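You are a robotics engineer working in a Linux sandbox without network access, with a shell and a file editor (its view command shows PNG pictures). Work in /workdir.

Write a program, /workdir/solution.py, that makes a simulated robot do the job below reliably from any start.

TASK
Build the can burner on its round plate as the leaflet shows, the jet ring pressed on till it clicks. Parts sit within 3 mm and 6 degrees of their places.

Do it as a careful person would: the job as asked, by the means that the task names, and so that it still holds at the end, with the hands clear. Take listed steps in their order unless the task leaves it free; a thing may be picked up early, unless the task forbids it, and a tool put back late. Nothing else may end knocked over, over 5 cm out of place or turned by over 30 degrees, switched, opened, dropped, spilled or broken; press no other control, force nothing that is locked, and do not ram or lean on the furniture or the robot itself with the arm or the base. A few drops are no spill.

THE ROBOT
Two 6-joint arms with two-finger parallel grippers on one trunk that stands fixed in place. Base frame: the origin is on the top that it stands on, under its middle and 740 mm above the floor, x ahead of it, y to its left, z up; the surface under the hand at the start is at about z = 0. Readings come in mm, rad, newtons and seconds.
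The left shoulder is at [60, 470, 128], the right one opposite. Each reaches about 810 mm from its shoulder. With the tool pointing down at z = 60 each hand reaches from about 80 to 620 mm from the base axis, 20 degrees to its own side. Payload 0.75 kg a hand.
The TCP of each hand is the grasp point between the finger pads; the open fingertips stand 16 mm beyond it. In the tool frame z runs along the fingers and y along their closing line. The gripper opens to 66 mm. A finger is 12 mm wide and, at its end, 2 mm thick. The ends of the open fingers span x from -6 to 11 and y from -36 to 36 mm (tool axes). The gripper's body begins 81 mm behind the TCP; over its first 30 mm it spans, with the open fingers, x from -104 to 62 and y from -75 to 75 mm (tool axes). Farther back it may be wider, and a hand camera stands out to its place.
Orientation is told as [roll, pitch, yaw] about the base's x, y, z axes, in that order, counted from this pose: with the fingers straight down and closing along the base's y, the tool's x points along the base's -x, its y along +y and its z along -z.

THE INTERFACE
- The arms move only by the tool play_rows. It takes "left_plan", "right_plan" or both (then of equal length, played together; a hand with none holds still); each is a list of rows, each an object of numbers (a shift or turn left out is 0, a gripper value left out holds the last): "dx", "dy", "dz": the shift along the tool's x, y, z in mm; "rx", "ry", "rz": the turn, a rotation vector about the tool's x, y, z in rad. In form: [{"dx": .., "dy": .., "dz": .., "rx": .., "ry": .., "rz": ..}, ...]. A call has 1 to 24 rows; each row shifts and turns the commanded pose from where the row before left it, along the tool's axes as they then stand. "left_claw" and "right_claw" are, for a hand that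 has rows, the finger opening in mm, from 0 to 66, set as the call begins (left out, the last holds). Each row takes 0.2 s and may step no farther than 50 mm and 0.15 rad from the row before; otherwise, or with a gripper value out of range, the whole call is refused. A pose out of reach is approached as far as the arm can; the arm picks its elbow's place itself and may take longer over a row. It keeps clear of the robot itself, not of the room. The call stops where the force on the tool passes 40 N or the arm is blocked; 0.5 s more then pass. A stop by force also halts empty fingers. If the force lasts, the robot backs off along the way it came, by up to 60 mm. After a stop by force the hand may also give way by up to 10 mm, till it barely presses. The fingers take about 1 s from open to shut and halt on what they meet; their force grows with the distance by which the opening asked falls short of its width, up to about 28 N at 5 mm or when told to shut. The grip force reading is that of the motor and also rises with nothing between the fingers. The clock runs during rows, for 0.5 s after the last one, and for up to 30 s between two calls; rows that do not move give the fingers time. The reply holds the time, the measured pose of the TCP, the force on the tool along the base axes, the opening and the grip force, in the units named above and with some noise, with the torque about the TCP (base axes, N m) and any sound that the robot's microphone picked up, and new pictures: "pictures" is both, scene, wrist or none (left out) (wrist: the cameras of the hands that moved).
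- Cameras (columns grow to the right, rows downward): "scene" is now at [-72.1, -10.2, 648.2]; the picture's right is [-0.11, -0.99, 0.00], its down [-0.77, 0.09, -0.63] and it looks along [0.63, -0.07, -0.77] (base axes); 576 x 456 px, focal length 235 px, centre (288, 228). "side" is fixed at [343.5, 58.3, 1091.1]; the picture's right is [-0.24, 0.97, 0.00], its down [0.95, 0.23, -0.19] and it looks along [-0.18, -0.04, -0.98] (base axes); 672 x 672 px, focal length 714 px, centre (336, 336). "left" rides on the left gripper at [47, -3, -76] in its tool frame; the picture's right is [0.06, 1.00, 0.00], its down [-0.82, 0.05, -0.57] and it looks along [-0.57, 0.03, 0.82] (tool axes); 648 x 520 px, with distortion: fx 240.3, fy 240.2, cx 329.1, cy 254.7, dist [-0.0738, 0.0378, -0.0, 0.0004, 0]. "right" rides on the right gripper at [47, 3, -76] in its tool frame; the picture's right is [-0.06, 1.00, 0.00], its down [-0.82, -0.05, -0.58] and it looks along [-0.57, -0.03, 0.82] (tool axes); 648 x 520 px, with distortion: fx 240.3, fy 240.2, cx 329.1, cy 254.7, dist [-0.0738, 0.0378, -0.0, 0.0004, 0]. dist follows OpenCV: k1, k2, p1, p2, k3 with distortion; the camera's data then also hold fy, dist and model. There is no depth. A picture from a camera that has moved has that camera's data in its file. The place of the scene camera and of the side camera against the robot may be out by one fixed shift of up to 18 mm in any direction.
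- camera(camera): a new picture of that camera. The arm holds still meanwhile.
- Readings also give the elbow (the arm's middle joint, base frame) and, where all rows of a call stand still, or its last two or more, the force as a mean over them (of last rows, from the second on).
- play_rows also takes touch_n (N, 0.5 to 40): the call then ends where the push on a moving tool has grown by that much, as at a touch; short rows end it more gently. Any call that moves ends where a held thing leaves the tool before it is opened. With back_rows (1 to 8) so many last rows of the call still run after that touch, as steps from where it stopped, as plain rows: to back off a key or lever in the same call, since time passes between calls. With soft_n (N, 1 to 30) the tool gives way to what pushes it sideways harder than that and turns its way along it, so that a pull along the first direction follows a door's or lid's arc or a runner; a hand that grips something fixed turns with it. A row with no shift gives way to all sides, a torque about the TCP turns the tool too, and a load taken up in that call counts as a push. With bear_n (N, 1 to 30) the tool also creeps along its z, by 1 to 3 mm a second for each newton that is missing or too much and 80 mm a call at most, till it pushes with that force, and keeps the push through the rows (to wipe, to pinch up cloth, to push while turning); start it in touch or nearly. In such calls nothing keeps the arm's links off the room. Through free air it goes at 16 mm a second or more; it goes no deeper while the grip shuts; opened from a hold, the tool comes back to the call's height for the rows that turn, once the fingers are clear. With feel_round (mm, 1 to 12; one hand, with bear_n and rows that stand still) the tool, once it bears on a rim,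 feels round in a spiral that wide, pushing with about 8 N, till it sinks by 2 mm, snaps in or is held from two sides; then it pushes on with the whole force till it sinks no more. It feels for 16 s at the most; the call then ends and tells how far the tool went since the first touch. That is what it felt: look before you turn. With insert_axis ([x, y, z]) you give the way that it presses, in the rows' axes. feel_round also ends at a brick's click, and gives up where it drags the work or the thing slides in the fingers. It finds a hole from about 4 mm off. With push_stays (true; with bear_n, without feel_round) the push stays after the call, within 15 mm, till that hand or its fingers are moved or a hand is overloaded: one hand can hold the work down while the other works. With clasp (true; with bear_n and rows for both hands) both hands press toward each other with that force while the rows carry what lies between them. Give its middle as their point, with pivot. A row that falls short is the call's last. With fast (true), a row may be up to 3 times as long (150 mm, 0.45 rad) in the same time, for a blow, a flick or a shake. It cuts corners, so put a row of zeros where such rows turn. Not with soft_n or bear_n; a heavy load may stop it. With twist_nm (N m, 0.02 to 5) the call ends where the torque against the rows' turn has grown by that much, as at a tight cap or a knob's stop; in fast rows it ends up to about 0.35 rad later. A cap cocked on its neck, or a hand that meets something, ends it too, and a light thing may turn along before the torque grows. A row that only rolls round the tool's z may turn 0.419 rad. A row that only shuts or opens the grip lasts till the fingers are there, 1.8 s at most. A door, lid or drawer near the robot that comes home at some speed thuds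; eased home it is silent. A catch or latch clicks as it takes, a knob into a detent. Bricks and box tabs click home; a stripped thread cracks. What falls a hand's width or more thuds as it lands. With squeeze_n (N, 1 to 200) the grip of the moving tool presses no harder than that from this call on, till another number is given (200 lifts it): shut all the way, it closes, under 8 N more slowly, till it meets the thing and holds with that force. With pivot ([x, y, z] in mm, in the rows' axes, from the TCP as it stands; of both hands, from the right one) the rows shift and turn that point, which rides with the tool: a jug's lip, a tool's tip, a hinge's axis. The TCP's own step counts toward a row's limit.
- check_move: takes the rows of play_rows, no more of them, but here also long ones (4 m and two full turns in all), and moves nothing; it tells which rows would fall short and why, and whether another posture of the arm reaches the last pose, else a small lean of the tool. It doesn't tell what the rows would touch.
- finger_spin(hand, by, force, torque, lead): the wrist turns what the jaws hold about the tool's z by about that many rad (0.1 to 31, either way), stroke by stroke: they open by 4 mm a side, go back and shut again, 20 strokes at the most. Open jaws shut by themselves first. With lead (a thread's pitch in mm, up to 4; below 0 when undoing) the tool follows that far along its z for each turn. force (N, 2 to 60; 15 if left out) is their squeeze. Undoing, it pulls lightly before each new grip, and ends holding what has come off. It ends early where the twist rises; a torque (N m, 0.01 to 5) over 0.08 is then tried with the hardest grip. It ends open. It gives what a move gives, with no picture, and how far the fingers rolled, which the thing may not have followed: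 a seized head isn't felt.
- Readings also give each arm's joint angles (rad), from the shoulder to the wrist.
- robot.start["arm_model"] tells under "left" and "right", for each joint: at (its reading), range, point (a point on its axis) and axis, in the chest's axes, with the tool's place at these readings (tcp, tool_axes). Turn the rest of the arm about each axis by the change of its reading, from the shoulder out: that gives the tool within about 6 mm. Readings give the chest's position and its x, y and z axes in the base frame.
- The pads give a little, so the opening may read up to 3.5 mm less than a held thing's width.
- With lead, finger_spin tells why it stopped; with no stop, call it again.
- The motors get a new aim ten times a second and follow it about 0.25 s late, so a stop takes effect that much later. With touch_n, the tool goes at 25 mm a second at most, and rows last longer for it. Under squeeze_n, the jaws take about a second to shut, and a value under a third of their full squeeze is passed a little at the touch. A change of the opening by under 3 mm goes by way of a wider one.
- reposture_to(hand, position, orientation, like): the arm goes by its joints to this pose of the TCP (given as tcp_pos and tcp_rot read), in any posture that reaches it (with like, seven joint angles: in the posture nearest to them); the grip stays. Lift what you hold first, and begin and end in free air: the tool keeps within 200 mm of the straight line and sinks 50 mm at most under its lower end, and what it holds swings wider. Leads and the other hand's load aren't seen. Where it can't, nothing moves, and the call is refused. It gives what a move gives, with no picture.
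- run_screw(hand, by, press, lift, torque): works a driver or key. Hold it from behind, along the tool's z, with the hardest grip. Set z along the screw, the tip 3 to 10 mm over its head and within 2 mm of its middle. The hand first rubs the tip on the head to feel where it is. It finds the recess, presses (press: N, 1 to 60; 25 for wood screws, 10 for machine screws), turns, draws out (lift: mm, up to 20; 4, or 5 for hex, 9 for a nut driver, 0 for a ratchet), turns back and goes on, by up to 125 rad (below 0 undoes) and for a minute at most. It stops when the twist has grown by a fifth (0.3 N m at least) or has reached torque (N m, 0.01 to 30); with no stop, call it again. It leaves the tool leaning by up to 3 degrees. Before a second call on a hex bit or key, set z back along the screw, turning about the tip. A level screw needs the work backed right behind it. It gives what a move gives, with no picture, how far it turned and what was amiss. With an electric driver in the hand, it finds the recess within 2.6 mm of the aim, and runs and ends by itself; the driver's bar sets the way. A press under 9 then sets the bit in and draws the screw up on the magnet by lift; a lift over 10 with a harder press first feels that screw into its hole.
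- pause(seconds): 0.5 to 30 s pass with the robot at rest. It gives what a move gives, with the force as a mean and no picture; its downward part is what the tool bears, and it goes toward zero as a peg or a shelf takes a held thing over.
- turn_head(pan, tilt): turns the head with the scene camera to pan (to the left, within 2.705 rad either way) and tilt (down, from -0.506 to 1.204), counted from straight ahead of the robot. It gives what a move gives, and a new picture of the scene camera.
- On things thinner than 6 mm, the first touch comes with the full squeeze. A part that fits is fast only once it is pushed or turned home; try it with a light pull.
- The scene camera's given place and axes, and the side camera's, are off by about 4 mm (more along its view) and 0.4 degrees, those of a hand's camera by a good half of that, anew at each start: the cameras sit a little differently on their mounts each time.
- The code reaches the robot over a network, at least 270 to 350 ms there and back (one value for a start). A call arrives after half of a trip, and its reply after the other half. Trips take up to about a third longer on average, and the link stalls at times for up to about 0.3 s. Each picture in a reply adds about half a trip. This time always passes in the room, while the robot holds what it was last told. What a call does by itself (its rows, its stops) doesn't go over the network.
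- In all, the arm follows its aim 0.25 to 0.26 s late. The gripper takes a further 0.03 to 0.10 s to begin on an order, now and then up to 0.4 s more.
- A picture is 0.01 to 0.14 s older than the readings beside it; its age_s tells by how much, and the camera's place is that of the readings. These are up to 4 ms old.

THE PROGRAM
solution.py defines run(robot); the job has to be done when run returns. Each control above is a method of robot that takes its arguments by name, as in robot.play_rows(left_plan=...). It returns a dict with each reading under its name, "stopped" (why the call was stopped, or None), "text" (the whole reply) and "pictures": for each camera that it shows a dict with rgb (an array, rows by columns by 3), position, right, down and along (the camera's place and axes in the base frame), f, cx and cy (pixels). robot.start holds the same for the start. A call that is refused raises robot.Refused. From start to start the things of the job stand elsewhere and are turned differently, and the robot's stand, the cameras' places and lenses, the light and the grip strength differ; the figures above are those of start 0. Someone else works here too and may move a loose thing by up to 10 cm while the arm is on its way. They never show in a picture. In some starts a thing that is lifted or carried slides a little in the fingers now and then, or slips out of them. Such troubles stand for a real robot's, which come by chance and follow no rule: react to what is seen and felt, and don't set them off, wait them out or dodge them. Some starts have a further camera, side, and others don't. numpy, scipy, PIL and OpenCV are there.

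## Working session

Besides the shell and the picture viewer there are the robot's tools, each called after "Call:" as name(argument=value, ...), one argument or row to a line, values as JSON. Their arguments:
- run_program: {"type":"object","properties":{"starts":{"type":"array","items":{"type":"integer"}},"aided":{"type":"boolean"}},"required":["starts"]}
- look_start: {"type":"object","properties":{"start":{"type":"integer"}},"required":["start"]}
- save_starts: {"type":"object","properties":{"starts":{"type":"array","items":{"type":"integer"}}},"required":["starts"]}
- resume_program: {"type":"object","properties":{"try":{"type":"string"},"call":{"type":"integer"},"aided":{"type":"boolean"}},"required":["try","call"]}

Start 0 reads:
time: 0.0
left_tcp_pos: [325.7, 134.8, 218.6]
left_tcp_rot: [0.012, 0.009, -0.005]
left_contact_force: [-0.6, 0.4, -0.4]
left_wrist_torque: [0.02, 0.0, -0.03]
left_gripper_width: 66.0
left_grasp_force: 0.0
left_joint angles: [0.901, 0.248, 0.0, 1.276, 0.0, 1.634, 0.894]
left_elbow: [140.9, 366.9, 404.0]
right_tcp_pos: [315.5, -157.8, 219.6]
right_tcp_rot: [-0.01, 0.008, 0.007]
right_contact_force: [0.7, 0.5, -0.6]
right_wrist_torque: [-0.02, -0.01, -0.02]
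right_gripper_width: 66.0
right_grasp_force: 0.0
right_joint angles: [0.885, 0.159, 0.0, 1.398, 0.0, 1.599, 0.878]
right_elbow: [127.1, -388.1, 415.0]
chest position: [-0.1, -0.1, 128.1]
chest axes: [[1.0, 0.0004, 0.0], [-0.0004, 1.0, 0.0], [0.0, 0.0, 1.0]]
head pan, tilt: [-0.115, 0.885]
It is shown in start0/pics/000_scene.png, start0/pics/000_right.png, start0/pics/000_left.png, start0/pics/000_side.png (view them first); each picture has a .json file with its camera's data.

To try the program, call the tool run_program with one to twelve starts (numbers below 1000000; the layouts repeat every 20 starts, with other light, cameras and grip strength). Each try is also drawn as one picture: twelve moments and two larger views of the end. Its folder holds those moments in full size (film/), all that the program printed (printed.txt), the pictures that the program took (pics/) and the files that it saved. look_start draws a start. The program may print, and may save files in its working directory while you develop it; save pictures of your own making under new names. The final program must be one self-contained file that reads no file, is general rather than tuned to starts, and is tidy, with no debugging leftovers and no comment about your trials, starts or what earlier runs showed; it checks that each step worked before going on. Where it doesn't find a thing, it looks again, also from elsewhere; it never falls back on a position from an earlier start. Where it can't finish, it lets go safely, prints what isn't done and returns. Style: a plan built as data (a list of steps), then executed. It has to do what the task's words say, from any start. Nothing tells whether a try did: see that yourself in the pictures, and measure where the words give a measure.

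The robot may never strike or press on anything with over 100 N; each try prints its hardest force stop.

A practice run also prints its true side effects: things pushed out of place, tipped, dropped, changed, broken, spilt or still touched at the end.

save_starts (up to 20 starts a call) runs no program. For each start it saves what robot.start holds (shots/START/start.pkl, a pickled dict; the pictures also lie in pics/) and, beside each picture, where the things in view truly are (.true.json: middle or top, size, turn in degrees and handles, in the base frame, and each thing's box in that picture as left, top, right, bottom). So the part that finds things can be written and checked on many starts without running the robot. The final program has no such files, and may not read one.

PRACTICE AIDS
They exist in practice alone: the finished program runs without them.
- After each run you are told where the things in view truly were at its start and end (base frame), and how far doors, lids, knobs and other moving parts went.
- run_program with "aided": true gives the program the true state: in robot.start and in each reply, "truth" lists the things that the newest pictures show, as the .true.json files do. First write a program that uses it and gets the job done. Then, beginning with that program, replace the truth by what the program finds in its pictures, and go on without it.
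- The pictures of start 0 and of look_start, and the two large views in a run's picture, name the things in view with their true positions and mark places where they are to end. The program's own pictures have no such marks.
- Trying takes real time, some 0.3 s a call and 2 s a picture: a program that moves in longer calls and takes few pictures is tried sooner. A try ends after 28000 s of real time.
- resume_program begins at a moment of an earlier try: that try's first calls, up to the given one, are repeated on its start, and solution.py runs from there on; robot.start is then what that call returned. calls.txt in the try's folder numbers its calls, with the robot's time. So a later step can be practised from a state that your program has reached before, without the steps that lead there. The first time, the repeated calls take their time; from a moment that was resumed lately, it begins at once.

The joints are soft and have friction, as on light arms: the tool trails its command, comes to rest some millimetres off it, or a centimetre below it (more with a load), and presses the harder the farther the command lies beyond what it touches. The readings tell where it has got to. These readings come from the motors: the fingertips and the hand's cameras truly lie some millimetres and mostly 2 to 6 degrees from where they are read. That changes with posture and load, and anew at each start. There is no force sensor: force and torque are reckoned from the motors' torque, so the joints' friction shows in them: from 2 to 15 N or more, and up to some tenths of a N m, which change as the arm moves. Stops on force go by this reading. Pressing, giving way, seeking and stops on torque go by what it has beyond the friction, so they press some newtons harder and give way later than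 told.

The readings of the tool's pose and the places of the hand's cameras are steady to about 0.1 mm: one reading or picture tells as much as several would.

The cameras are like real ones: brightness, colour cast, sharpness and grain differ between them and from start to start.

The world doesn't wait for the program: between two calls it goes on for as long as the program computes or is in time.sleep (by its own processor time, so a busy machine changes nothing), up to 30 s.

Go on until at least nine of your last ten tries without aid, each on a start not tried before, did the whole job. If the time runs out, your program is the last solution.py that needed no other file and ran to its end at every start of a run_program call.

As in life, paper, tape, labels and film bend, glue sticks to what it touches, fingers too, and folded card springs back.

```bash
cd /workdir; ls -laR . | head -60; cat start0/pics/*.json; nproc; free -g
```

```text
.:
total 16
drwxr-xr-x  4 agent agent 4096 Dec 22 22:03 .
drwxr-xr-x 22 root  root  4096 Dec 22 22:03 ..
drwxr-xr-x  2 agent agent 4096 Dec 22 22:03 pics
drwxr-xr-x  3 agent agent 4096 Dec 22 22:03 start0

./pics:
total 8
drwxr-xr-x 2 agent agent 4096 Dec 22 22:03 .
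drwxr-xr-x 4 agent agent 4096 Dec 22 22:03 ..

./start0:
total 12
drwxr-xr-x 3 agent agent 4096 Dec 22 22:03 .
drwxr-xr-x 4 agent agent 4096 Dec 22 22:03 ..
drwxr-xr-x 2 agent agent 4096 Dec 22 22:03 pics

./start0/pics:
total 1612
drwxr-xr-x 2 agent agent   4096 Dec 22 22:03 .
drwxr-xr-x 3 agent agent   4096 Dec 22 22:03 ..
-rw-r--r-- 1 agent agent    271 Jan  1  1970 000_left.json
-rw-r--r-- 1 agent agent 391768 Jan  1  1970 000_left.png
-rw-r--r-- 1 agent agent    273 Jan  1  1970 000_right.json
-rw-r--r-- 1 agent agent 353242 Jan  1  1970 000_right.png
-rw-r--r-- 1 agent agent    196 Jan  1  1970 000_scene.json
-rw-r--r-- 1 agent agent 357215 Jan  1  1970 000_scene.png
-rw-r--r-- 1 agent agent    192 Jan  1  1970 000_side.json
-rw-r--r-- 1 agent agent 516049 Jan  1  1970 000_side.png
{"position": [279.3, 131.7, 296.0], "right": [-0.0534, 0.9985, 0.0138], "down": [0.8228, 0.0361, 0.5671], "along": [0.5658, 0.0416, -0.8235], "f": 240.3, "cx": 329.1, "cy": 254.7, "fy": 240.2, "dist": [-0.0738, 0.0378, -0.0, 0.0004, 0], "model": "radial", "age_s": 0.027}{"position": [269.0, -154.0, 295.6], "right": [0.0536, 0.9985, -0.0091], "down": [0.8224, -0.0389, 0.5675], "along": [0.5664, -0.038, -0.8233], "f": 240.3, "cx": 329.1, "cy": 254.7, "fy": 240.2, "dist": [-0.0738, 0.0378, -0.0, 0.0004, 0], "model": "radial", "age_s": 0.033}{"position": [-72.1, -10.2, 648.2], "right": [-0.1145, -0.9934, 0.0], "down": [-0.7692, 0.0887, -0.6328], "along": [0.6287, -0.0725, -0.7743], "f": 235.0, "cx": 288.0, "cy": 228.0, "age_s": 0.022}{"position": [343.5, 58.3, 1091.1], "right": [-0.2378, 0.9713, 0.0], "down": [0.9538, 0.2336, -0.189], "along": [-0.1836, -0.045, -0.982], "f": 714.5, "cx": 336.0, "cy": 336.0, "age_s": 0.085}2
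               total        used        free      shared  buff/cache   available
Mem:               3           0           3           0           0           3
Swap:              0           0           0
```

View /workdir/start0/pics/000_scene.png

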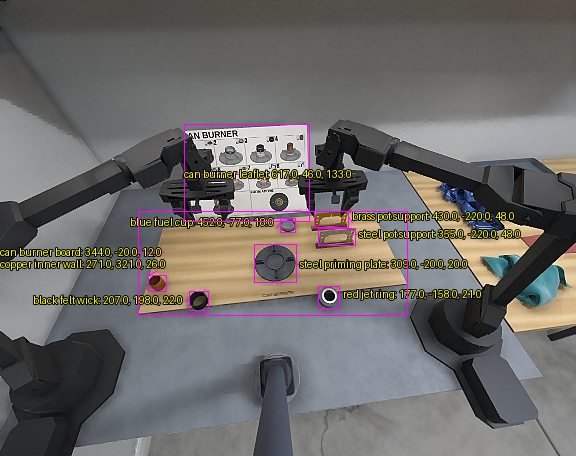

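View /workdir/start0/pics/000_right.png

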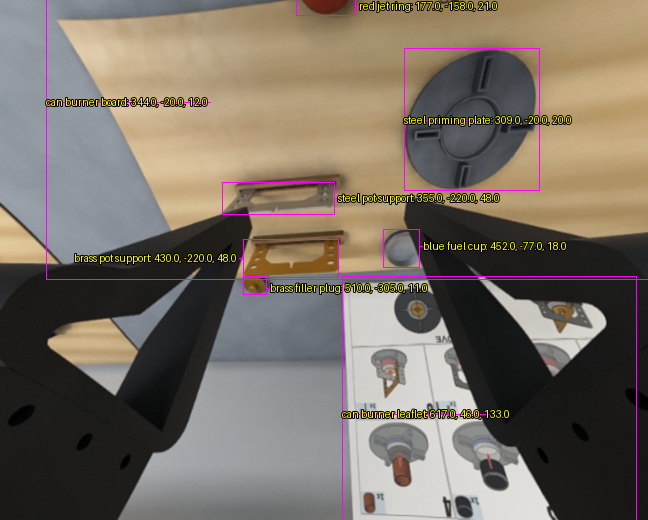

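View /workdir/start0/pics/000_left.png

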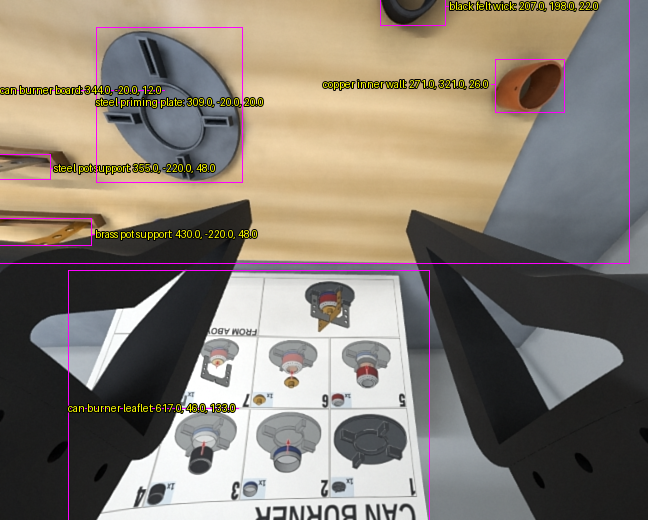

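View /workdir/start0/pics/000_side.png

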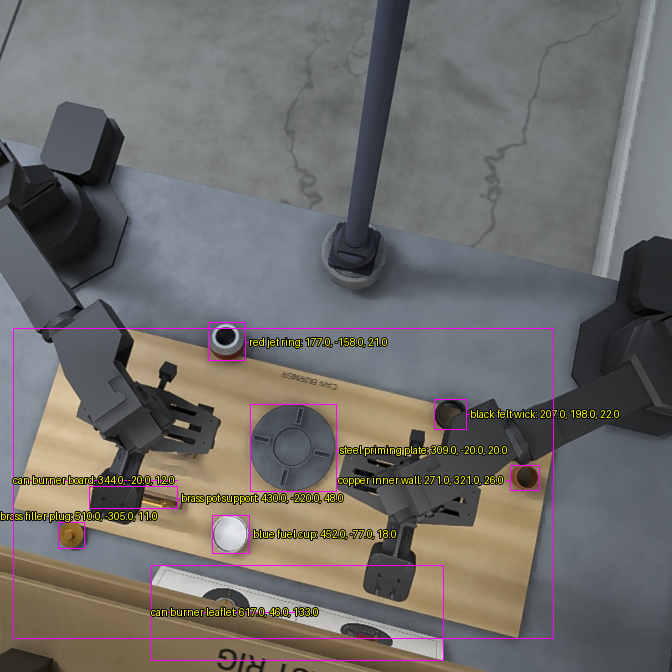

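Call:
save_starts(
  starts=[0,1,2,3,4,5,6,7,8,9,10,11,12,13,14,15,16,17,18,19],
)

```text
shots/0: start.pkl, pics/000_scene.true.json, pics/000_right.true.json, pics/000_left.true.json, pics/000_side.true.json
shots/1: start.pkl, pics/000_scene.true.json, pics/000_right.true.json, pics/000_left.true.json, pics/000_side.true.json
shots/2: start.pkl, pics/000_scene.true.json, pics/000_right.true.json, pics/000_left.true.json, pics/000_side.true.json
shots/3: start.pkl, pics/000_scene.true.json, pics/000_right.true.json, pics/000_left.true.json, pics/000_side.true.json
shots/4: start.pkl, pics/000_scene.true.json, pics/000_right.true.json, pics/000_left.true.json, pics/000_side.true.json
shots/5: start.pkl, pics/000_scene.true.json, pics/000_right.true.json, pics/000_left.true.json, pics/000_side.true.json
shots/6: start.pkl, pics/000_scene.true.json, pics/000_right.true.json, pics/000_left.true.json, pics/000_side.true.json
shots/7: start.pkl, pics/000_scene.true.json, pics/000_right.true.json, pics/000_left.true.json, pics/000_side.true.json
shots/8: start.pkl, pics/000_scene.true.json, pics/000_right.true.json, pics/000_left.true.json, pics/000_side.true.json
shots/9: start.pkl, pics/000_scene.true.json, pics/000_right.true.json, pics/000_left.true.json, pics/000_side.true.json
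shots/10: start.pkl, pics/000_scene.true.json, pics/000_right.true.json, pics/000_left.true.json, pics/000_side.true.json
shots/11: start.pkl, pics/000_scene.true.json, pics/000_right.true.json, pics/000_left.true.json, pics/000_side.true.json
shots/12: start.pkl, pics/000_scene.true.json, pics/000_right.true.json, pics/000_left.true.json, pics/000_side.true.json
shots/13: start.pkl, pics/000_scene.true.json, pics/000_right.true.json, pics/000_left.true.json, pics/000_side.true.json
shots/14: start.pkl, pics/000_scene.true.json, pics/000_right.true.json, pics/000_left.true.json, pics/000_side.true.json
shots/15: start.pkl, pics/000_scene.true.json, pics/000_right.true.json, pics/000_left.true.json, pics/000_side.true.json
shots/16: start.pkl, pics/000_scene.true.json, pics/000_right.true.json, pics/000_left.true.json, pics/000_side.true.json
shots/17: start.pkl, pics/000_scene.true.json, pics/000_right.true.json, pics/000_left.true.json, pics/000_side.true.json
shots/18: start.pkl, pics/000_scene.true.json, pics/000_right.true.json, pics/000_left.true.json, pics/000_side.true.json
shots/19: start.pkl, pics/000_scene.true.json, pics/000_right.true.json, pics/000_left.true.json, pics/000_side.true.json
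```

```bash
cd /workdir; ls -R shots | head -40; cat shots/0/pics/*scene.true.json; python3 -c "import sys,cv2,numpy,scipy;print(sys.version,cv2.__version__,numpy.__version__,scipy.__version__)"; pip list 2>/dev/null
```

```text
shots:
0
1
10
11
12
13
14
15
16
17
18
19
2
3
4
5
6
7
8
9

shots/0:
pics
start.pkl

shots/0/pics:
000_left.json
000_left.png
000_left.true.json
000_right.json
000_right.png
000_right.true.json
000_scene.json
000_scene.png
000_scene.true.json
000_side.json
000_side.png
000_side.true.json

{"time_s": 0.0, "things": [{"name": "blue fuel cup", "centre": [452.0, -77.0, 18.0], "size": [53.0, 53.0, 18.0], "yaw": 64.0, "tilt": 0, "foot_top_z": [9.0, 27.0], "box": [280, 218, 295, 232]}, {"name": "black felt wick", "centre": [207.0, 198.0, 22.0], "size": [45.0, 45.0, 26.0], "yaw": -5.0, "tilt": 0, "foot_top_z": [9.0, 35.0], "box": [189, 291, 208, 310]}, {"name": "copper inner wall", "centre": [271.0, 321.0, 26.0], "size": [35.0, 35.0, 34.0], "yaw": -178.0, "tilt": 0, "foot_top_z": [9.0, 43.0], "box": [148, 275, 166, 291]}, {"name": "brass filler plug", "centre": [510.0, -305.0, 11.0], "size": [37.0, 37.0, 20.0], "yaw": -63.0, "tilt": 4, "foot_top_z": [-1.0, 23.0]}, {"name": "steel pot support", "centre": [355.0, -220.0, 48.0], "size": [110.0, 2.0, 78.0], "yaw": -90.0, "tilt": 2, "foot_top_z": [9.0, 87.0], "box": [318, 228, 355, 245]}, {"name": "brass pot support", "centre": [430.0, -220.0, 48.0], "size": [110.0, 2.0, 78.0], "yaw": -90.0, "tilt": 2, "foot_top_z": [9.0, 87.0], "box": [314, 211, 348, 227]}, {"name": "red jet ring", "centre": [177.0, -158.0, 21.0], "size": [55.0, 55.0, 30.0], "yaw": -20.0, "tilt": 12, "foot_top_z": [-2.0, 43.0], "box": [318, 286, 339, 308]}, {"name": "steel priming plate", "centre": [309.0, -20.0, 20.0], "size": [128.0, 128.0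, 21.0], "yaw": -90.0, "tilt": 0, "foot_top_z": [9.0, 30.0], "box": [254, 244, 296, 282]}, {"name": "can burner board", "centre": [344.0, -20.0, 12.0], "size": [760.0, 300.0, 23.0], "yaw": -90.0, "tilt": 0, "foot_top_z": [0.0, 23.0], "box": [138, 211, 407, 315]}, {"name": "can burner leaflet", "centre": [617.0, 46.0, 133.0], "size": [420.0, 193.0, 265.0], "yaw": -90.0, "tilt": 0, "foot_top_z": [0.0, 265.0], "box": [184, 124, 309, 221]}]}3.13.15 (main, Aug  5 2026, 12:25:43) [GCC 15.3.0] 4.12.0 2.3.5 1.16.1
```

```bash
cd /workdir; cat > show_truth.py <<'E'
import json,glob,pickle
for s in range(20):
    th={}
    for f in glob.glob(f'shots/{s}/pics/*.true.json'):
        for t in json.load(open(f))['things']:
            th[t['name']]=t
    print('== start',s)
    for n in sorted(th):
        t=th[n]; print('  %-22s'%n,t['centre'],t['size'],t['yaw'],t['tilt'],t['foot_top_z'],{k:v for k,v in t.items() if k not in('name','centre','size','yaw','tilt','foot_top_z','box')})
E
python3 show_truth.py; python3 -c "
import pickle
d=pickle.load(open('shots/0/start.pkl','rb'))
for k,v in d.items():
    if k!='pictures': print(k,':',v)
print({k:list(v) for k,v in d['pictures'].items()})
"
```

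```text
== start 0
  black felt wick        [207.0, 198.0, 22.0] [45.0, 45.0, 26.0] -5.0 0 [9.0, 35.0] {}
  blue fuel cup          [452.0, -77.0, 18.0] [53.0, 53.0, 18.0] 64.0 0 [9.0, 27.0] {}
  brass filler plug      [510.0, -305.0, 11.0] [37.0, 37.0, 20.0] -63.0 4 [-1.0, 23.0] {}
  brass pot support      [430.0, -220.0, 48.0] [110.0, 2.0, 78.0] -90.0 2 [9.0, 87.0] {}
  can burner board       [344.0, -20.0, 12.0] [760.0, 300.0, 23.0] -90.0 0 [0.0, 23.0] {}
  can burner leaflet     [617.0, 46.0, 133.0] [420.0, 193.0, 265.0] -90.0 0 [0.0, 265.0] {}
  copper inner wall      [271.0, 321.0, 26.0] [35.0, 35.0, 34.0] -178.0 0 [9.0, 43.0] {}
  red jet ring           [177.0, -158.0, 21.0] [55.0, 55.0, 30.0] -20.0 12 [-2.0, 43.0] {}
  steel pot support      [355.0, -220.0, 48.0] [110.0, 2.0, 78.0] -90.0 2 [9.0, 87.0] {}
  steel priming plate    [309.0, -20.0, 20.0] [128.0, 128.0, 21.0] -90.0 0 [9.0, 30.0] {}
== start 1
  black felt wick        [339.0, 301.0, 22.0] [45.0, 45.0, 26.0] -51.0 0 [9.0, 35.0] {}
  blue fuel cup          [385.0, -42.0, 18.0] [53.0, 53.0, 18.0] 84.0 0 [9.0, 27.0] {}
  brass filler plug      [156.0, 10.0, 19.0] [37.0, 37.0, 20.0] 16.0 0 [9.0, 29.0] {}
  brass pot support      [380.0, -170.0, 48.0] [110.0, 2.0, 78.0] -90.0 2 [9.0, 87.0] {}
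  can burner board       [294.0, 30.0, 12.0] [760.0, 300.0, 23.0] -90.0 0 [0.0, 23.0] {}
  can burner leaflet     [566.0, 35.0, 133.0] [420.0, 193.0, 265.0] -89.0 0 [0.0, 265.0] {}
  copper inner wall      [213.0, 198.0, 26.0] [35.0, 35.0, 34.0] 108.0 0 [9.0, 43.0] {}
  red jet ring           [207.0, -233.0, 24.0] [55.0, 55.0, 30.0] -112.0 0 [9.0, 39.0] {}
  steel pot support      [305.0, -170.0, 48.0] [110.0, 2.0, 78.0] -90.0 2 [9.0, 87.0] {}
  steel priming plate    [259.0, 30.0, 20.0] [128.0, 128.0, 21.0] -90.0 0 [9.0, 30.0] {}
== start 2
  black felt wick        [368.0, 143.0, 22.0] [45.0, 45.0, 26.0] -36.0 0 [9.0, 35.0] {}
  blue fuel cup          [176.0, -133.0, 14.0] [53.0, 53.0, 18.0] -72.0 13 [-2.0, 30.0] {}
  brass filler plug      [262.0, -319.0, 19.0] [37.0, 37.0, 20.0] 153.0 0 [9.0, 29.0] {}
  brass pot support      [430.0, -220.0, 48.0] [110.0, 2.0, 78.0] -90.0 2 [9.0, 87.0] {}
  can burner board       [344.0, -20.0, 12.0] [760.0, 300.0, 23.0] -90.0 0 [0.0, 23.0] {}
  can burner leaflet     [619.0, 24.0, 133.0] [420.0, 193.0, 265.0] -91.0 0 [0.0, 265.0] {}
  copper inner wall      [150.0, 16.0, 18.0] [35.0, 35.0, 34.0] -91.0 90 [-3.0, 38.0] {}
  red jet ring           [437.0, 12.0, 24.0] [55.0, 55.0, 30.0] 66.0 0 [9.0, 39.0] {}
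  steel pot support      [355.0, -220.0, 48.0] [110.0, 2.0, 78.0] -90.0 2 [9.0, 87.0] {}
  steel priming plate    [309.0, -20.0, 20.0] [128.0, 128.0, 21.0] -90.0 0 [9.0, 30.0] {}
== start 3
  black felt wick        [370.0, 279.0, 22.0] [45.0, 45.0, 26.0] 89.0 0 [9.0, 35.0] {}
  blue fuel cup          [150.0, 141.0, 9.0] [53.0, 53.0, 18.0] 158.0 0 [0.0, 18.0] {}
  brass filler plug      [180.0, -110.0, 14.0] [37.0, 37.0, 20.0] 51.0 21 [-5.0, 33.0] {}
  brass pot support      [430.0, -170.0, 48.0] [110.0, 2.0, 78.0] -90.0 2 [9.0, 87.0] {}
  can burner board       [344.0, 30.0, 12.0] [760.0, 300.0, 23.0] -90.0 0 [0.0, 23.0] {}
  can burner leaflet     [610.0, -46.0, 133.0] [420.0, 193.0, 265.0] -89.0 0 [0.0, 265.0] {}
  copper inner wall      [341.0, 348.0, 26.0] [35.0, 35.0, 34.0] 104.0 0 [9.0, 43.0] {}
  red jet ring           [160.0, 35.0, 15.0] [55.0, 55.0, 30.0] -71.0 0 [0.0, 30.0] {}
  steel pot support      [355.0, -170.0, 48.0] [110.0, 2.0, 78.0] -90.0 2 [9.0, 87.0] {}
  steel priming plate    [309.0, 30.0, 20.0] [128.0, 128.0, 21.0] -90.0 0 [9.0, 30.0] {}
== start 4
  black felt wick        [440.0, 209.0, 22.0] [45.0, 45.0, 26.0] -33.0 0 [9.0, 35.0] {}
  blue fuel cup          [381.0, 365.0, 18.0] [53.0, 53.0, 18.0] -46.0 0 [9.0, 27.0] {}
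  brass filler plug      [182.0, -33.0, 15.0] [37.0, 37.0, 20.0] 15.0 25 [-4.0, 33.0] {}
  brass pot support      [430.0, -120.0, 48.0] [110.0, 2.0, 78.0] -90.0 2 [9.0, 87.0] {}
  can burner board       [344.0, 80.0, 12.0] [760.0, 300.0, 23.0] -90.0 0 [0.0, 23.0] {}
  can burner leaflet     [604.0, 80.0, 133.0] [420.0, 193.0, 265.0] -90.0 0 [0.0, 265.0] {}
  copper inner wall      [292.0, 331.0, 26.0] [35.0, 35.0, 34.0] 50.0 0 [9.0, 43.0] {}
  red jet ring           [181.0, -186.0, 21.0] [55.0, 55.0, 30.0] 102.0 14 [-1.0, 44.0] {}
  steel pot support      [355.0, -120.0, 48.0] [110.0, 2.0, 78.0] -90.0 2 [9.0, 87.0] {}
  steel priming plate    [309.0, 80.0, 20.0] [128.0, 128.0, 21.0] -90.0 0 [9.0, 30.0] {}
== start 5
  black felt wick        [294.0, 317.0, 22.0] [45.0, 45.0, 26.0] -86.0 0 [9.0, 35.0] {}
  blue fuel cup          [174.0, 132.0, 14.0] [53.0, 53.0, 18.0] -42.0 12 [-3.0, 31.0] {}
  brass filler plug      [179.0, -23.0, 11.0] [37.0, 37.0, 20.0] 22.0 4 [-1.0, 23.0] {}
  brass pot support      [430.0, -220.0, 48.0] [110.0, 2.0, 78.0] -90.0 2 [9.0, 87.0] {}
  can burner board       [344.0, -20.0, 12.0] [760.0, 300.0, 23.0] -90.0 0 [0.0, 23.0] {}
  can burner leaflet     [607.0, -8.0, 133.0] [420.0, 193.0, 265.0] -90.0 0 [0.0, 265.0] {}
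  copper inner wall      [217.0, 253.0, 26.0] [35.0, 35.0, 34.0] 42.0 0 [9.0, 43.0] {}
  red jet ring           [239.0, -154.0, 24.0] [55.0, 55.0, 30.0] 57.0 0 [9.0, 39.0] {}
  steel pot support      [355.0, -220.0, 48.0] [110.0, 2.0, 78.0] -90.0 2 [9.0, 87.0] {}
  steel priming plate    [309.0, -20.0, 20.0] [128.0, 128.0, 21.0] -90.0 0 [9.0, 30.0] {}
== start 6
  black felt wick        [198.0, 27.0, 22.0] [45.0, 45.0, 26.0] 6.0 0 [9.0, 35.0] {}
  blue fuel cup          [362.0, 257.0, 18.0] [53.0, 53.0, 18.0] 13.0 0 [9.0, 27.0] {}
  brass filler plug      [443.0, -121.0, 19.0] [37.0, 37.0, 20.0] -97.0 0 [9.0, 29.0] {}
  brass pot support      [430.0, -220.0, 48.0] [110.0, 2.0, 78.0] -90.0 2 [9.0, 87.0] {}
  can burner board       [344.0, -20.0, 12.0] [760.0, 300.0, 23.0] -90.0 0 [0.0, 23.0] {}
  can burner leaflet     [610.0, -30.0, 133.0] [420.0, 193.0, 265.0] -88.0 0 [0.0, 265.0] {}
  copper inner wall      [232.0, 251.0, 26.0] [35.0, 35.0, 34.0] 1.0 0 [9.0, 43.0] {}
  red jet ring           [219.0, -162.0, 24.0] [55.0, 55.0, 30.0] -80.0 0 [9.0, 39.0] {}
  steel pot support      [355.0, -220.0, 48.0] [110.0, 2.0, 78.0] -90.0 2 [9.0, 87.0] {}
  steel priming plate    [309.0, -20.0, 20.0] [128.0, 128.0, 21.0] -90.0 0 [9.0, 30.0] {}
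== start 7
  black felt wick        [332.0, 318.0, 22.0] [45.0, 45.0, 26.0] -171.0 0 [9.0, 35.0] {}
  blue fuel cup          [265.0, 358.0, 18.0] [53.0, 53.0, 18.0] -178.0 0 [9.0, 27.0] {}
  brass filler plug      [243.0, -182.0, 19.0] [37.0, 37.0, 20.0] -56.0 0 [9.0, 29.0] {}
  brass pot support      [380.0, -120.0, 48.0] [110.0, 2.0, 78.0] -90.0 2 [9.0, 87.0] {}
  can burner board       [294.0, 80.0, 12.0] [760.0, 300.0, 23.0] -90.0 0 [0.0, 23.0] {}
  can burner leaflet     [554.0, 80.0, 133.0] [420.0, 193.0, 265.0] -90.0 0 [0.0, 265.0] {}
  copper inner wall      [127.0, 54.0, 21.0] [35.0, 35.0, 34.0] -27.0 18 [-2.0, 45.0] {}
  red jet ring           [327.0, -220.0, 24.0] [55.0, 55.0, 30.0] -167.0 0 [9.0, 39.0] {}
  steel pot support      [305.0, -120.0, 48.0] [110.0, 2.0, 78.0] -90.0 2 [9.0, 87.0] {}
  steel priming plate    [259.0, 80.0, 20.0] [128.0, 128.0, 21.0] -90.0 0 [9.0, 30.0] {}
== start 8
  black felt wick        [391.0, 276.0, 22.0] [45.0, 45.0, 26.0] -171.0 0 [9.0, 35.0] {}
  blue fuel cup          [311.0, 296.0, 18.0] [53.0, 53.0, 18.0] -39.0 0 [9.0, 27.0] {}
  brass filler plug      [257.0, -180.0, 19.0] [37.0, 37.0, 20.0] -21.0 0 [9.0, 29.0] {}
  brass pot support      [380.0, -120.0, 48.0] [110.0, 2.0, 78.0] -90.0 2 [9.0, 87.0] {}
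  can burner board       [294.0, 80.0, 12.0] [760.0, 300.0, 23.0] -90.0 0 [0.0, 23.0] {}
  can burner leaflet     [554.0, 80.0, 133.0] [420.0, 193.0, 265.0] -90.0 0 [0.0, 265.0] {}
  copper inner wall      [379.0, 175.0, 26.0] [35.0, 35.0, 34.0] 159.0 0 [9.0, 43.0] {}
  red jet ring           [125.0, 116.0, 20.0] [55.0, 55.0, 30.0] -137.0 12 [-2.0, 43.0] {}
  steel pot support      [305.0, -120.0, 48.0] [110.0, 2.0, 78.0] -90.0 2 [9.0, 87.0] {}
  steel priming plate    [259.0, 80.0, 20.0] [128.0, 128.0, 21.0] -90.0 0 [9.0, 30.0] {}
== start 9
  black felt wick        [219.0, 289.0, 22.0] [45.0, 45.0, 26.0] 153.0 0 [9.0, 35.0] {}
  blue fuel cup          [344.0, 210.0, 18.0] [53.0, 53.0, 18.0] -56.0 0 [9.0, 27.0] {}
  brass filler plug      [306.0, -261.0, 19.0] [37.0, 37.0, 20.0] 168.0 0 [9.0, 29.0] {}
  brass pot support      [430.0, -220.0, 48.0] [110.0, 2.0, 78.0] -90.0 2 [9.0, 87.0] {}
  can burner board       [344.0, -20.0, 12.0] [760.0, 300.0, 23.0] -90.0 0 [0.0, 23.0] {}
  can burner leaflet     [611.0, -8.0, 133.0] [420.0, 193.0, 265.0] -92.0 0 [0.0, 265.0] {}
  copper inner wall      [419.0, 212.0, 26.0] [35.0, 35.0, 34.0] 58.0 0 [9.0, 43.0] {}
  red jet ring           [137.0, 55.0, 15.0] [55.0, 55.0, 30.0] -69.0 0 [0.0, 30.0] {}
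  steel pot support      [355.0, -220.0, 48.0] [110.0, 2.0, 78.0] -90.0 2 [9.0, 87.0] {}
  steel priming plate    [309.0, -20.0, 20.0] [128.0, 128.0, 21.0] -90.0 0 [9.0, 30.0] {}
== start 10
  black felt wick        [259.0, 299.0, 22.0] [45.0, 45.0, 26.0] 134.0 0 [9.0, 35.0] {}
  blue fuel cup          [229.0, 166.0, 18.0] [53.0, 53.0, 18.0] -68.0 0 [9.0, 27.0] {}
  brass filler plug      [352.0, -23.0, 19.0] [37.0, 37.0, 20.0] 68.0 0 [9.0, 29.0] {}
  brass pot support      [330.0, -170.0, 48.0] [110.0, 2.0, 78.0] -90.0 2 [9.0, 87.0] {}
  can burner board       [244.0, 30.0, 12.0] [760.0, 300.0, 23.0] -90.0 0 [0.0, 23.0] {}
  can burner leaflet     [522.0, 23.0, 133.0] [420.0, 193.0, 265.0] -90.0 0 [0.0, 265.0] {}
  copper inner wall      [117.0, 255.0, 26.0] [35.0, 35.0, 34.0] -3.0 0 [9.0, 43.0] {}
  red jet ring           [124.0, -84.0, 24.0] [55.0, 55.0, 30.0] -30.0 0 [9.0, 39.0] {}
  steel pot support      [255.0, -170.0, 48.0] [110.0, 2.0, 78.0] -90.0 2 [9.0, 87.0] {}
  steel priming plate    [209.0, 30.0, 20.0] [128.0, 128.0, 21.0] -90.0 0 [9.0, 30.0] {}
== start 11
  black felt wick        [457.0, 215.0, 22.0] [45.0, 45.0, 26.0] -64.0 0 [9.0, 35.0] {}
  blue fuel cup          [117.0, 18.0, 9.0] [53.0, 53.0, 18.0] 30.0 0 [0.0, 18.0] {}
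  brass filler plug      [231.0, -133.0, 19.0] [37.0, 37.0, 20.0] -103.0 0 [9.0, 29.0] {}
  brass pot support      [430.0, -120.0, 48.0] [110.0, 2.0, 78.0] -90.0 2 [9.0, 87.0] {}
  can burner board       [344.0, 80.0, 12.0] [760.0, 300.0, 23.0] -90.0 0 [0.0, 23.0] {}
  can burner leaflet     [620.0, 53.0, 133.0] [420.0, 193.0, 265.0] -91.0 0 [0.0, 265.0] {}
  copper inner wall      [467.0, -36.0, 26.0] [35.0, 35.0, 34.0] 176.0 0 [9.0, 43.0] {}
  red jet ring           [439.0, 132.0, 24.0] [55.0, 55.0, 30.0] -60.0 0 [9.0, 39.0] {}
  steel pot support      [355.0, -120.0, 48.0] [110.0, 2.0, 78.0] -90.0 2 [9.0, 87.0] {}
  steel priming plate    [309.0, 80.0, 20.0] [128.0, 128.0, 21.0] -90.0 0 [9.0, 30.0] {}
== start 12
  black felt wick        [342.0, 271.0, 22.0] [45.0, 45.0, 26.0] -55.0 0 [9.0, 35.0] {}
  blue fuel cup          [374.0, 37.0, 18.0] [53.0, 53.0, 18.0] 100.0 0 [9.0, 27.0] {}
  brass filler plug      [404.0, -34.0, 19.0] [37.0, 37.0, 20.0] -80.0 0 [9.0, 29.0] {}
  brass pot support      [380.0, -170.0, 48.0] [110.0, 2.0, 78.0] -90.0 2 [9.0, 87.0] {}
  can burner board       [294.0, 30.0, 12.0] [760.0, 300.0, 23.0] -90.0 0 [0.0, 23.0] {}
  can burner leaflet     [558.0, 43.0, 133.0] [420.0, 193.0, 265.0] -91.0 0 [0.0, 265.0] {}
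  copper inner wall      [155.0, 46.0, 26.0] [35.0, 35.0, 34.0] 140.0 0 [9.0, 43.0] {}
  red jet ring           [441.0, -235.0, 24.0] [55.0, 55.0, 30.0] -130.0 0 [9.0, 39.0] {}
  steel pot support      [305.0, -170.0, 48.0] [110.0, 2.0, 78.0] -90.0 2 [9.0, 87.0] {}
  steel priming plate    [259.0, 30.0, 20.0] [128.0, 128.0, 21.0] -90.0 0 [9.0, 30.0] {}
== start 13
  black felt wick        [108.0, 94.0, 22.0] [45.0, 45.0, 26.0] -66.0 0 [9.0, 35.0] {}
  blue fuel cup          [355.0, 177.0, 18.0] [53.0, 53.0, 18.0] 118.0 0 [9.0, 27.0] {}
  brass filler plug      [353.0, -71.0, 19.0] [37.0, 37.0, 20.0] -115.0 0 [9.0, 29.0] {}
  brass pot support      [330.0, -220.0, 48.0] [110.0, 2.0, 78.0] -90.0 2 [9.0, 87.0] {}
  can burner board       [244.0, -20.0, 12.0] [760.0, 300.0, 23.0] -90.0 0 [0.0, 23.0] {}
  can burner leaflet     [514.0, 17.0, 133.0] [420.0, 193.0, 265.0] -89.0 0 [0.0, 265.0] {}
  copper inner wall      [255.0, 98.0, 26.0] [35.0, 35.0, 34.0] -106.0 0 [9.0, 43.0] {}
  red jet ring           [115.0, -278.0, 24.0] [55.0, 55.0, 30.0] 8.0 0 [9.0, 39.0] {}
  steel pot support      [255.0, -220.0, 48.0] [110.0, 2.0, 78.0] -90.0 2 [9.0, 87.0] {}
  steel priming plate    [209.0, -20.0, 20.0] [128.0, 128.0, 21.0] -90.0 0 [9.0, 30.0] {}
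== start 14
  black felt wick        [455.0, 175.0, 22.0] [45.0, 45.0, 26.0] 50.0 0 [9.0, 35.0] {}
  blue fuel cup          [137.0, -107.0, 9.0] [53.0, 53.0, 18.0] -168.0 0 [0.0, 18.0] {}
  brass filler plug      [186.0, 94.0, 16.0] [37.0, 37.0, 20.0] 57.0 35 [-7.0, 39.0] {}
  brass pot support      [430.0, -120.0, 48.0] [110.0, 2.0, 78.0] -90.0 2 [9.0, 87.0] {}
  can burner board       [344.0, 80.0, 12.0] [760.0, 300.0, 23.0] -90.0 0 [0.0, 23.0] {}
  can burner leaflet     [611.0, 111.0, 133.0] [420.0, 193.0, 265.0] -92.0 0 [0.0, 265.0] {}
  copper inner wall      [425.0, 14.0, 26.0] [35.0, 35.0, 34.0] -83.0 0 [9.0, 43.0] {}
  red jet ring           [202.0, -238.0, 24.0] [55.0, 55.0, 30.0] -133.0 0 [9.0, 39.0] {}
  steel pot support      [355.0, -120.0, 48.0] [110.0, 2.0, 78.0] -90.0 2 [9.0, 87.0] {}
  steel priming plate    [309.0, 80.0, 20.0] [128.0, 128.0, 21.0] -90.0 0 [9.0, 30.0] {}
== start 15
  black felt wick        [162.0, 273.0, 22.0] [45.0, 45.0, 26.0] -144.0 0 [9.0, 35.0] {}
  blue fuel cup          [341.0, -11.0, 18.0] [53.0, 53.0, 18.0] 140.0 0 [9.0, 27.0] {}
  brass filler plug      [125.0, -260.0, 19.0] [37.0, 37.0, 20.0] -56.0 0 [9.0, 29.0] {}
  brass pot support      [330.0, -220.0, 48.0] [110.0, 2.0, 78.0] -90.0 2 [9.0, 87.0] {}
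  can burner board       [244.0, -20.0, 12.0] [760.0, 300.0, 23.0] -90.0 0 [0.0, 23.0] {}
  can burner leaflet     [517.0, -39.0, 133.0] [420.0, 193.0, 265.0] -91.0 0 [0.0, 265.0] {}
  copper inner wall      [284.0, 235.0, 26.0] [35.0, 35.0, 34.0] -52.0 0 [9.0, 43.0] {}
  red jet ring           [74.0, -107.0, 20.0] [55.0, 55.0, 30.0] 22.0 12 [-2.0, 42.0] {}
  steel pot support      [255.0, -220.0, 48.0] [110.0, 2.0, 78.0] -90.0 2 [9.0, 87.0] {}
  steel priming plate    [209.0, -20.0, 20.0] [128.0, 128.0, 21.0] -90.0 0 [9.0, 30.0] {}
== start 16
  black felt wick        [241.0, 354.0, 22.0] [45.0, 45.0, 26.0] 16.0 0 [9.0, 35.0] {}
  blue fuel cup          [421.0, 47.0, 18.0] [53.0, 53.0, 18.0] -69.0 0 [9.0, 27.0] {}
  brass filler plug      [298.0, -208.0, 19.0] [37.0, 37.0, 20.0] -158.0 0 [9.0, 29.0] {}
  brass pot support      [430.0, -120.0, 48.0] [110.0, 2.0, 78.0] -90.0 2 [9.0, 87.0] {}
  can burner board       [344.0, 80.0, 12.0] [760.0, 300.0, 23.0] -90.0 0 [0.0, 23.0] {}
  can burner leaflet     [617.0, -1.0, 133.0] [420.0, 193.0, 265.0] -91.0 0 [0.0, 265.0] {}
  copper inner wall      [181.0, 50.0, 22.0] [35.0, 35.0, 34.0] 28.0 22 [-3.0, 47.0] {}
  red jet ring           [203.0, -202.0, 24.0] [55.0, 55.0, 30.0] 74.0 0 [9.0, 39.0] {}
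  steel pot support      [355.0, -120.0, 48.0] [110.0, 2.0, 78.0] -90.0 2 [9.0, 87.0] {}
  steel priming plate    [309.0, 80.0, 20.0] [128.0, 128.0, 21.0] -90.0 0 [9.0, 30.0] {}
== start 17
  black felt wick        [413.0, 154.0, 22.0] [45.0, 45.0, 26.0] -155.0 0 [9.0, 35.0] {}
  blue fuel cup          [162.0, -156.0, 9.0] [53.0, 53.0, 18.0] -81.0 0 [0.0, 18.0] {}
  brass filler plug      [287.0, -142.0, 19.0] [37.0, 37.0, 20.0] -171.0 0 [9.0, 29.0] {}
  brass pot support      [430.0, -220.0, 48.0] [110.0, 2.0, 78.0] -90.0 2 [9.0, 87.0] {}
  can burner board       [344.0, -20.0, 12.0] [760.0, 300.0, 23.0] -90.0 0 [0.0, 23.0] {}
  can burner leaflet     [610.0, -14.0, 133.0] [420.0, 193.0, 265.0] -89.0 0 [0.0, 265.0] {}
  copper inner wall      [206.0, 230.0, 26.0] [35.0, 35.0, 34.0] -106.0 0 [9.0, 43.0] {}
  red jet ring           [173.0, 18.0, 20.0] [55.0, 55.0, 30.0] 37.0 11 [-2.0, 42.0] {}
  steel pot support      [355.0, -220.0, 48.0] [110.0, 2.0, 78.0] -90.0 2 [9.0, 87.0] {}
  steel priming plate    [309.0, -20.0, 20.0] [128.0, 128.0, 21.0] -90.0 0 [9.0, 30.0] {}
== start 18
  black felt wick        [198.0, 223.0, 22.0] [45.0, 45.0, 26.0] -21.0 0 [9.0, 35.0] {}
  blue fuel cup          [63.0, 88.0, 9.0] [53.0, 53.0, 18.0] -21.0 0 [0.0, 18.0] {}
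  brass filler plug      [99.0, -154.0, 19.0] [37.0, 37.0, 20.0] -164.0 0 [9.0, 29.0] {}
  brass pot support      [330.0, -170.0, 48.0] [110.0, 2.0, 78.0] -90.0 2 [9.0, 87.0] {}
  can burner board       [244.0, 30.0, 12.0] [760.0, 300.0, 23.0] -90.0 0 [0.0, 23.0] {}
  can burner leaflet     [509.0, 88.0, 133.0] [420.0, 193.0, 265.0] -90.0 0 [0.0, 265.0] {}
  copper inner wall      [356.0, 96.0, 26.0] [35.0, 35.0, 34.0] -26.0 0 [9.0, 43.0] {}
  red jet ring           [170.0, -94.0, 24.0] [55.0, 55.0, 30.0] 69.0 0 [9.0, 39.0] {}
  steel pot support      [255.0, -170.0, 48.0] [110.0, 2.0, 78.0] -90.0 2 [9.0, 87.0] {}
  steel priming plate    [209.0, 30.0, 20.0] [128.0, 128.0, 21.0] -90.0 0 [9.0, 30.0] {}
== start 19
  black felt wick        [366.0, 275.0, 22.0] [45.0, 45.0, 26.0] 93.0 0 [9.0, 35.0] {}
  blue fuel cup          [142.0, 148.0, 9.0] [53.0, 53.0, 18.0] 175.0 0 [0.0, 18.0] {}
  brass filler plug      [230.0, -227.0, 19.0] [37.0, 37.0, 20.0] 167.0 0 [9.0, 29.0] {}
  brass pot support      [430.0, -120.0, 48.0] [110.0, 2.0, 78.0] -90.0 2 [9.0, 87.0] {}
  can burner board       [344.0, 80.0, 12.0] [760.0, 300.0, 23.0] -90.0 0 [0.0, 23.0] {}
  can burner leaflet     [610.0, 95.0, 133.0] [420.0, 193.0, 265.0] -89.0 0 [0.0, 265.0] {}
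  copper inner wall      [237.0, 181.0, 26.0] [35.0, 35.0, 34.0] 104.0 0 [9.0, 43.0] {}
  red jet ring           [321.0, -245.0, 24.0] [55.0, 55.0, 30.0] 102.0 0 [9.0, 39.0] {}
  steel pot support      [355.0, -120.0, 48.0] [110.0, 2.0, 78.0] -90.0 2 [9.0, 87.0] {}
  steel priming plate    [309.0, 80.0, 20.0] [128.0, 128.0, 21.0] -90.0 0 [9.0, 30.0] {}
stopped : None
text : time: 0.0
left_tcp_pos: [325.7, 134.8, 218.6]
left_tcp_rot: [0.012, 0.009, -0.005]
left_contact_force: [-0.6, 0.4, -0.4]
left_wrist_torque: [0.02, 0.0, -0.03]
left_gripper_width: 66.0
left_grasp_force: 0.0
left_joint angles: [0.901, 0.248, 0.0, 1.276, 0.0, 1.634, 0.894]
left_elbow: [140.9, 366.9, 404.0]
right_tcp_pos: [315.5, -157.8, 219.6]
right_tcp_rot: [-0.01, 0.008, 0.007]
right_contact_force: [0.7, 0.5, -0.6]
right_wrist_torque: [-0.02, -0.01, -0.02]
right_gripper_width: 66.0
right_grasp_force: 0.0
right_joint angles: [0.885, 0.159, 0.0, 1.398, 0.0, 1.599, 0.878]
right_elbow: [127.1, -388.1, 415.0]
chest position: [-0.1, -0.1, 128.1]
chest axes: [[1.0, 0.0004, 0.0], [-0.0004, 1.0, 0.0], [0.0, 0.0, 1.0]]
head pan, tilt: [-0.115, 0.885]
time : 0.0
left_tcp_pos : [325.7, 134.8, 218.6]
left_tcp_rot : [0.012, 0.009, -0.005]
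left_contact_force : [-0.6, 0.4, -0.4]
left_wrist_torque : [0.02, 0.0, -0.03]
left_gripper_width : 66.0
left_grasp_force : 0.0
left_joint angles : [0.901, 0.248, 0.0, 1.276, 0.0, 1.634, 0.894]
left_elbow : [140.9, 366.9, 404.0]
right_tcp_pos : [315.5, -157.8, 219.6]
right_tcp_rot : [-0.01, 0.008, 0.007]
right_contact_force : [0.7, 0.5, -0.6]
right_wrist_torque : [-0.02, -0.01, -0.02]
right_gripper_width : 66.0
right_grasp_force : 0.0
right_joint angles : [0.885, 0.159, 0.0, 1.398, 0.0, 1.599, 0.878]
right_elbow : [127.1, -388.1, 415.0]
chest position : [-0.1, -0.1, 128.1]
chest axes : [[1.0, 0.0004, 0.0], [-0.0004, 1.0, 0.0], [0.0, 0.0, 1.0]]
head pan, tilt : [-0.115, 0.885]
arm_model : {'left': {'at': [0.90076, 0.24801, 0.0, 1.27549, 0.00035, 1.6338, 0.89396], 'range': [[-3.05433, 3.05433], [-1.81514, 1.22173], [0.0, 0.0], [0.03491, 3.10669], [-3.05433, 3.05433], [-1.8326, 2.19911], [-3.05433, 3.05433]], 'point': [[60.0, 470.0, -48.0], [60.0, 470.0, 0.0], [60.0, 470.0, 0.0], [141.6, 367.0, 276.2], [265.7, 210.4, 285.7], [327.7, 132.2, 290.4], [326.6, 133.4, 185.7]], 'axis': [[0.0, 0.0, -1.0], [0.7838, 0.621, 0.0], [0.0, 0.0, 0.0], [0.7838, 0.621, 0.0], [-0.6203, 0.7829, -0.0473], [0.7838, 0.621, -0.0004], [0.01, -0.012, 0.9999]], 'slides': [False, False, False, False, False, False, False], 'tcp': [325.8, 134.6, 90.7], 'tool_axes': [[-0.9999, 0.006, 0.0093], [0.0061, 0.9999, 0.012], [-0.0092, 0.012, -0.9999]]}, 'right': {'at': [0.88523, 0.1583, 0.0, 1.39836, 0.00087, 1.59837, 0.8779], 'range': [[-3.05433, 3.05433], [-1.81514, 1.22173], [0.0, 0.0], [0.03491, 3.10669], [-3.05433, 3.05433], [-1.8326, 2.19911], [-3.05433, 3.05433]], 'point': [[60.0, -470.0, -48.0], [60.0, -470.0, 0.0], [60.0, -470.0, 0.0], [127.2, -387.9, 286.9], [253.8, -233.1, 289.7], [317.1, -155.7, 291.1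], [316.1, -156.7, 186.4]], 'axis': [[0.0, 0.0, 1.0], [-0.774, 0.6331, 0.0], [0.0, 0.0, 0.0], [-0.774, 0.6331, 0.0], [0.6331, 0.774, 0.014], [-0.7741, 0.6331, 0.0009], [-0.0093, -0.01, -0.9999]], 'slides': [False, False, False, False, False, False, False], 'tcp': [315.3, -157.7, 91.4], 'tool_axes': [[-0.9999, -0.0064, 0.0086], [-0.0065, 0.9999, -0.0099], [-0.0085, -0.01, -0.9999]]}}
{'scene': ['position', 'right', 'down', 'along', 'f', 'cx', 'cy', 'age_s', 'rgb'], 'right': ['position', 'right', 'down', 'along', 'f', 'cx', 'cy', 'fy', 'dist', 'model', 'age_s', 'rgb'], 'left': ['position', 'right', 'down', 'along', 'f', 'cx', 'cy', 'fy', 'dist', 'model', 'age_s', 'rgb'], 'side': ['position', 'right', 'down', 'along', 'f', 'cx', 'cy', 'age_s', 'rgb']}
```

```bash
cd /workdir; mkdir -p v; python3 -c "
import cv2,numpy as np
for cam in ['scene','side']:
  for k in range(2):
    ims=[cv2.imread(f'shots/{s}/pics/000_{cam}.png') for s in range(k*10,k*10+10)]
    ims+= [ims[0]*0]*2
    cv2.imwrite(f'v/all_{cam}{k}.png',np.vstack([np.hstack(ims[i*3:i*3+3]) for i in range(4)]))
"
```

```text
(no output)
```

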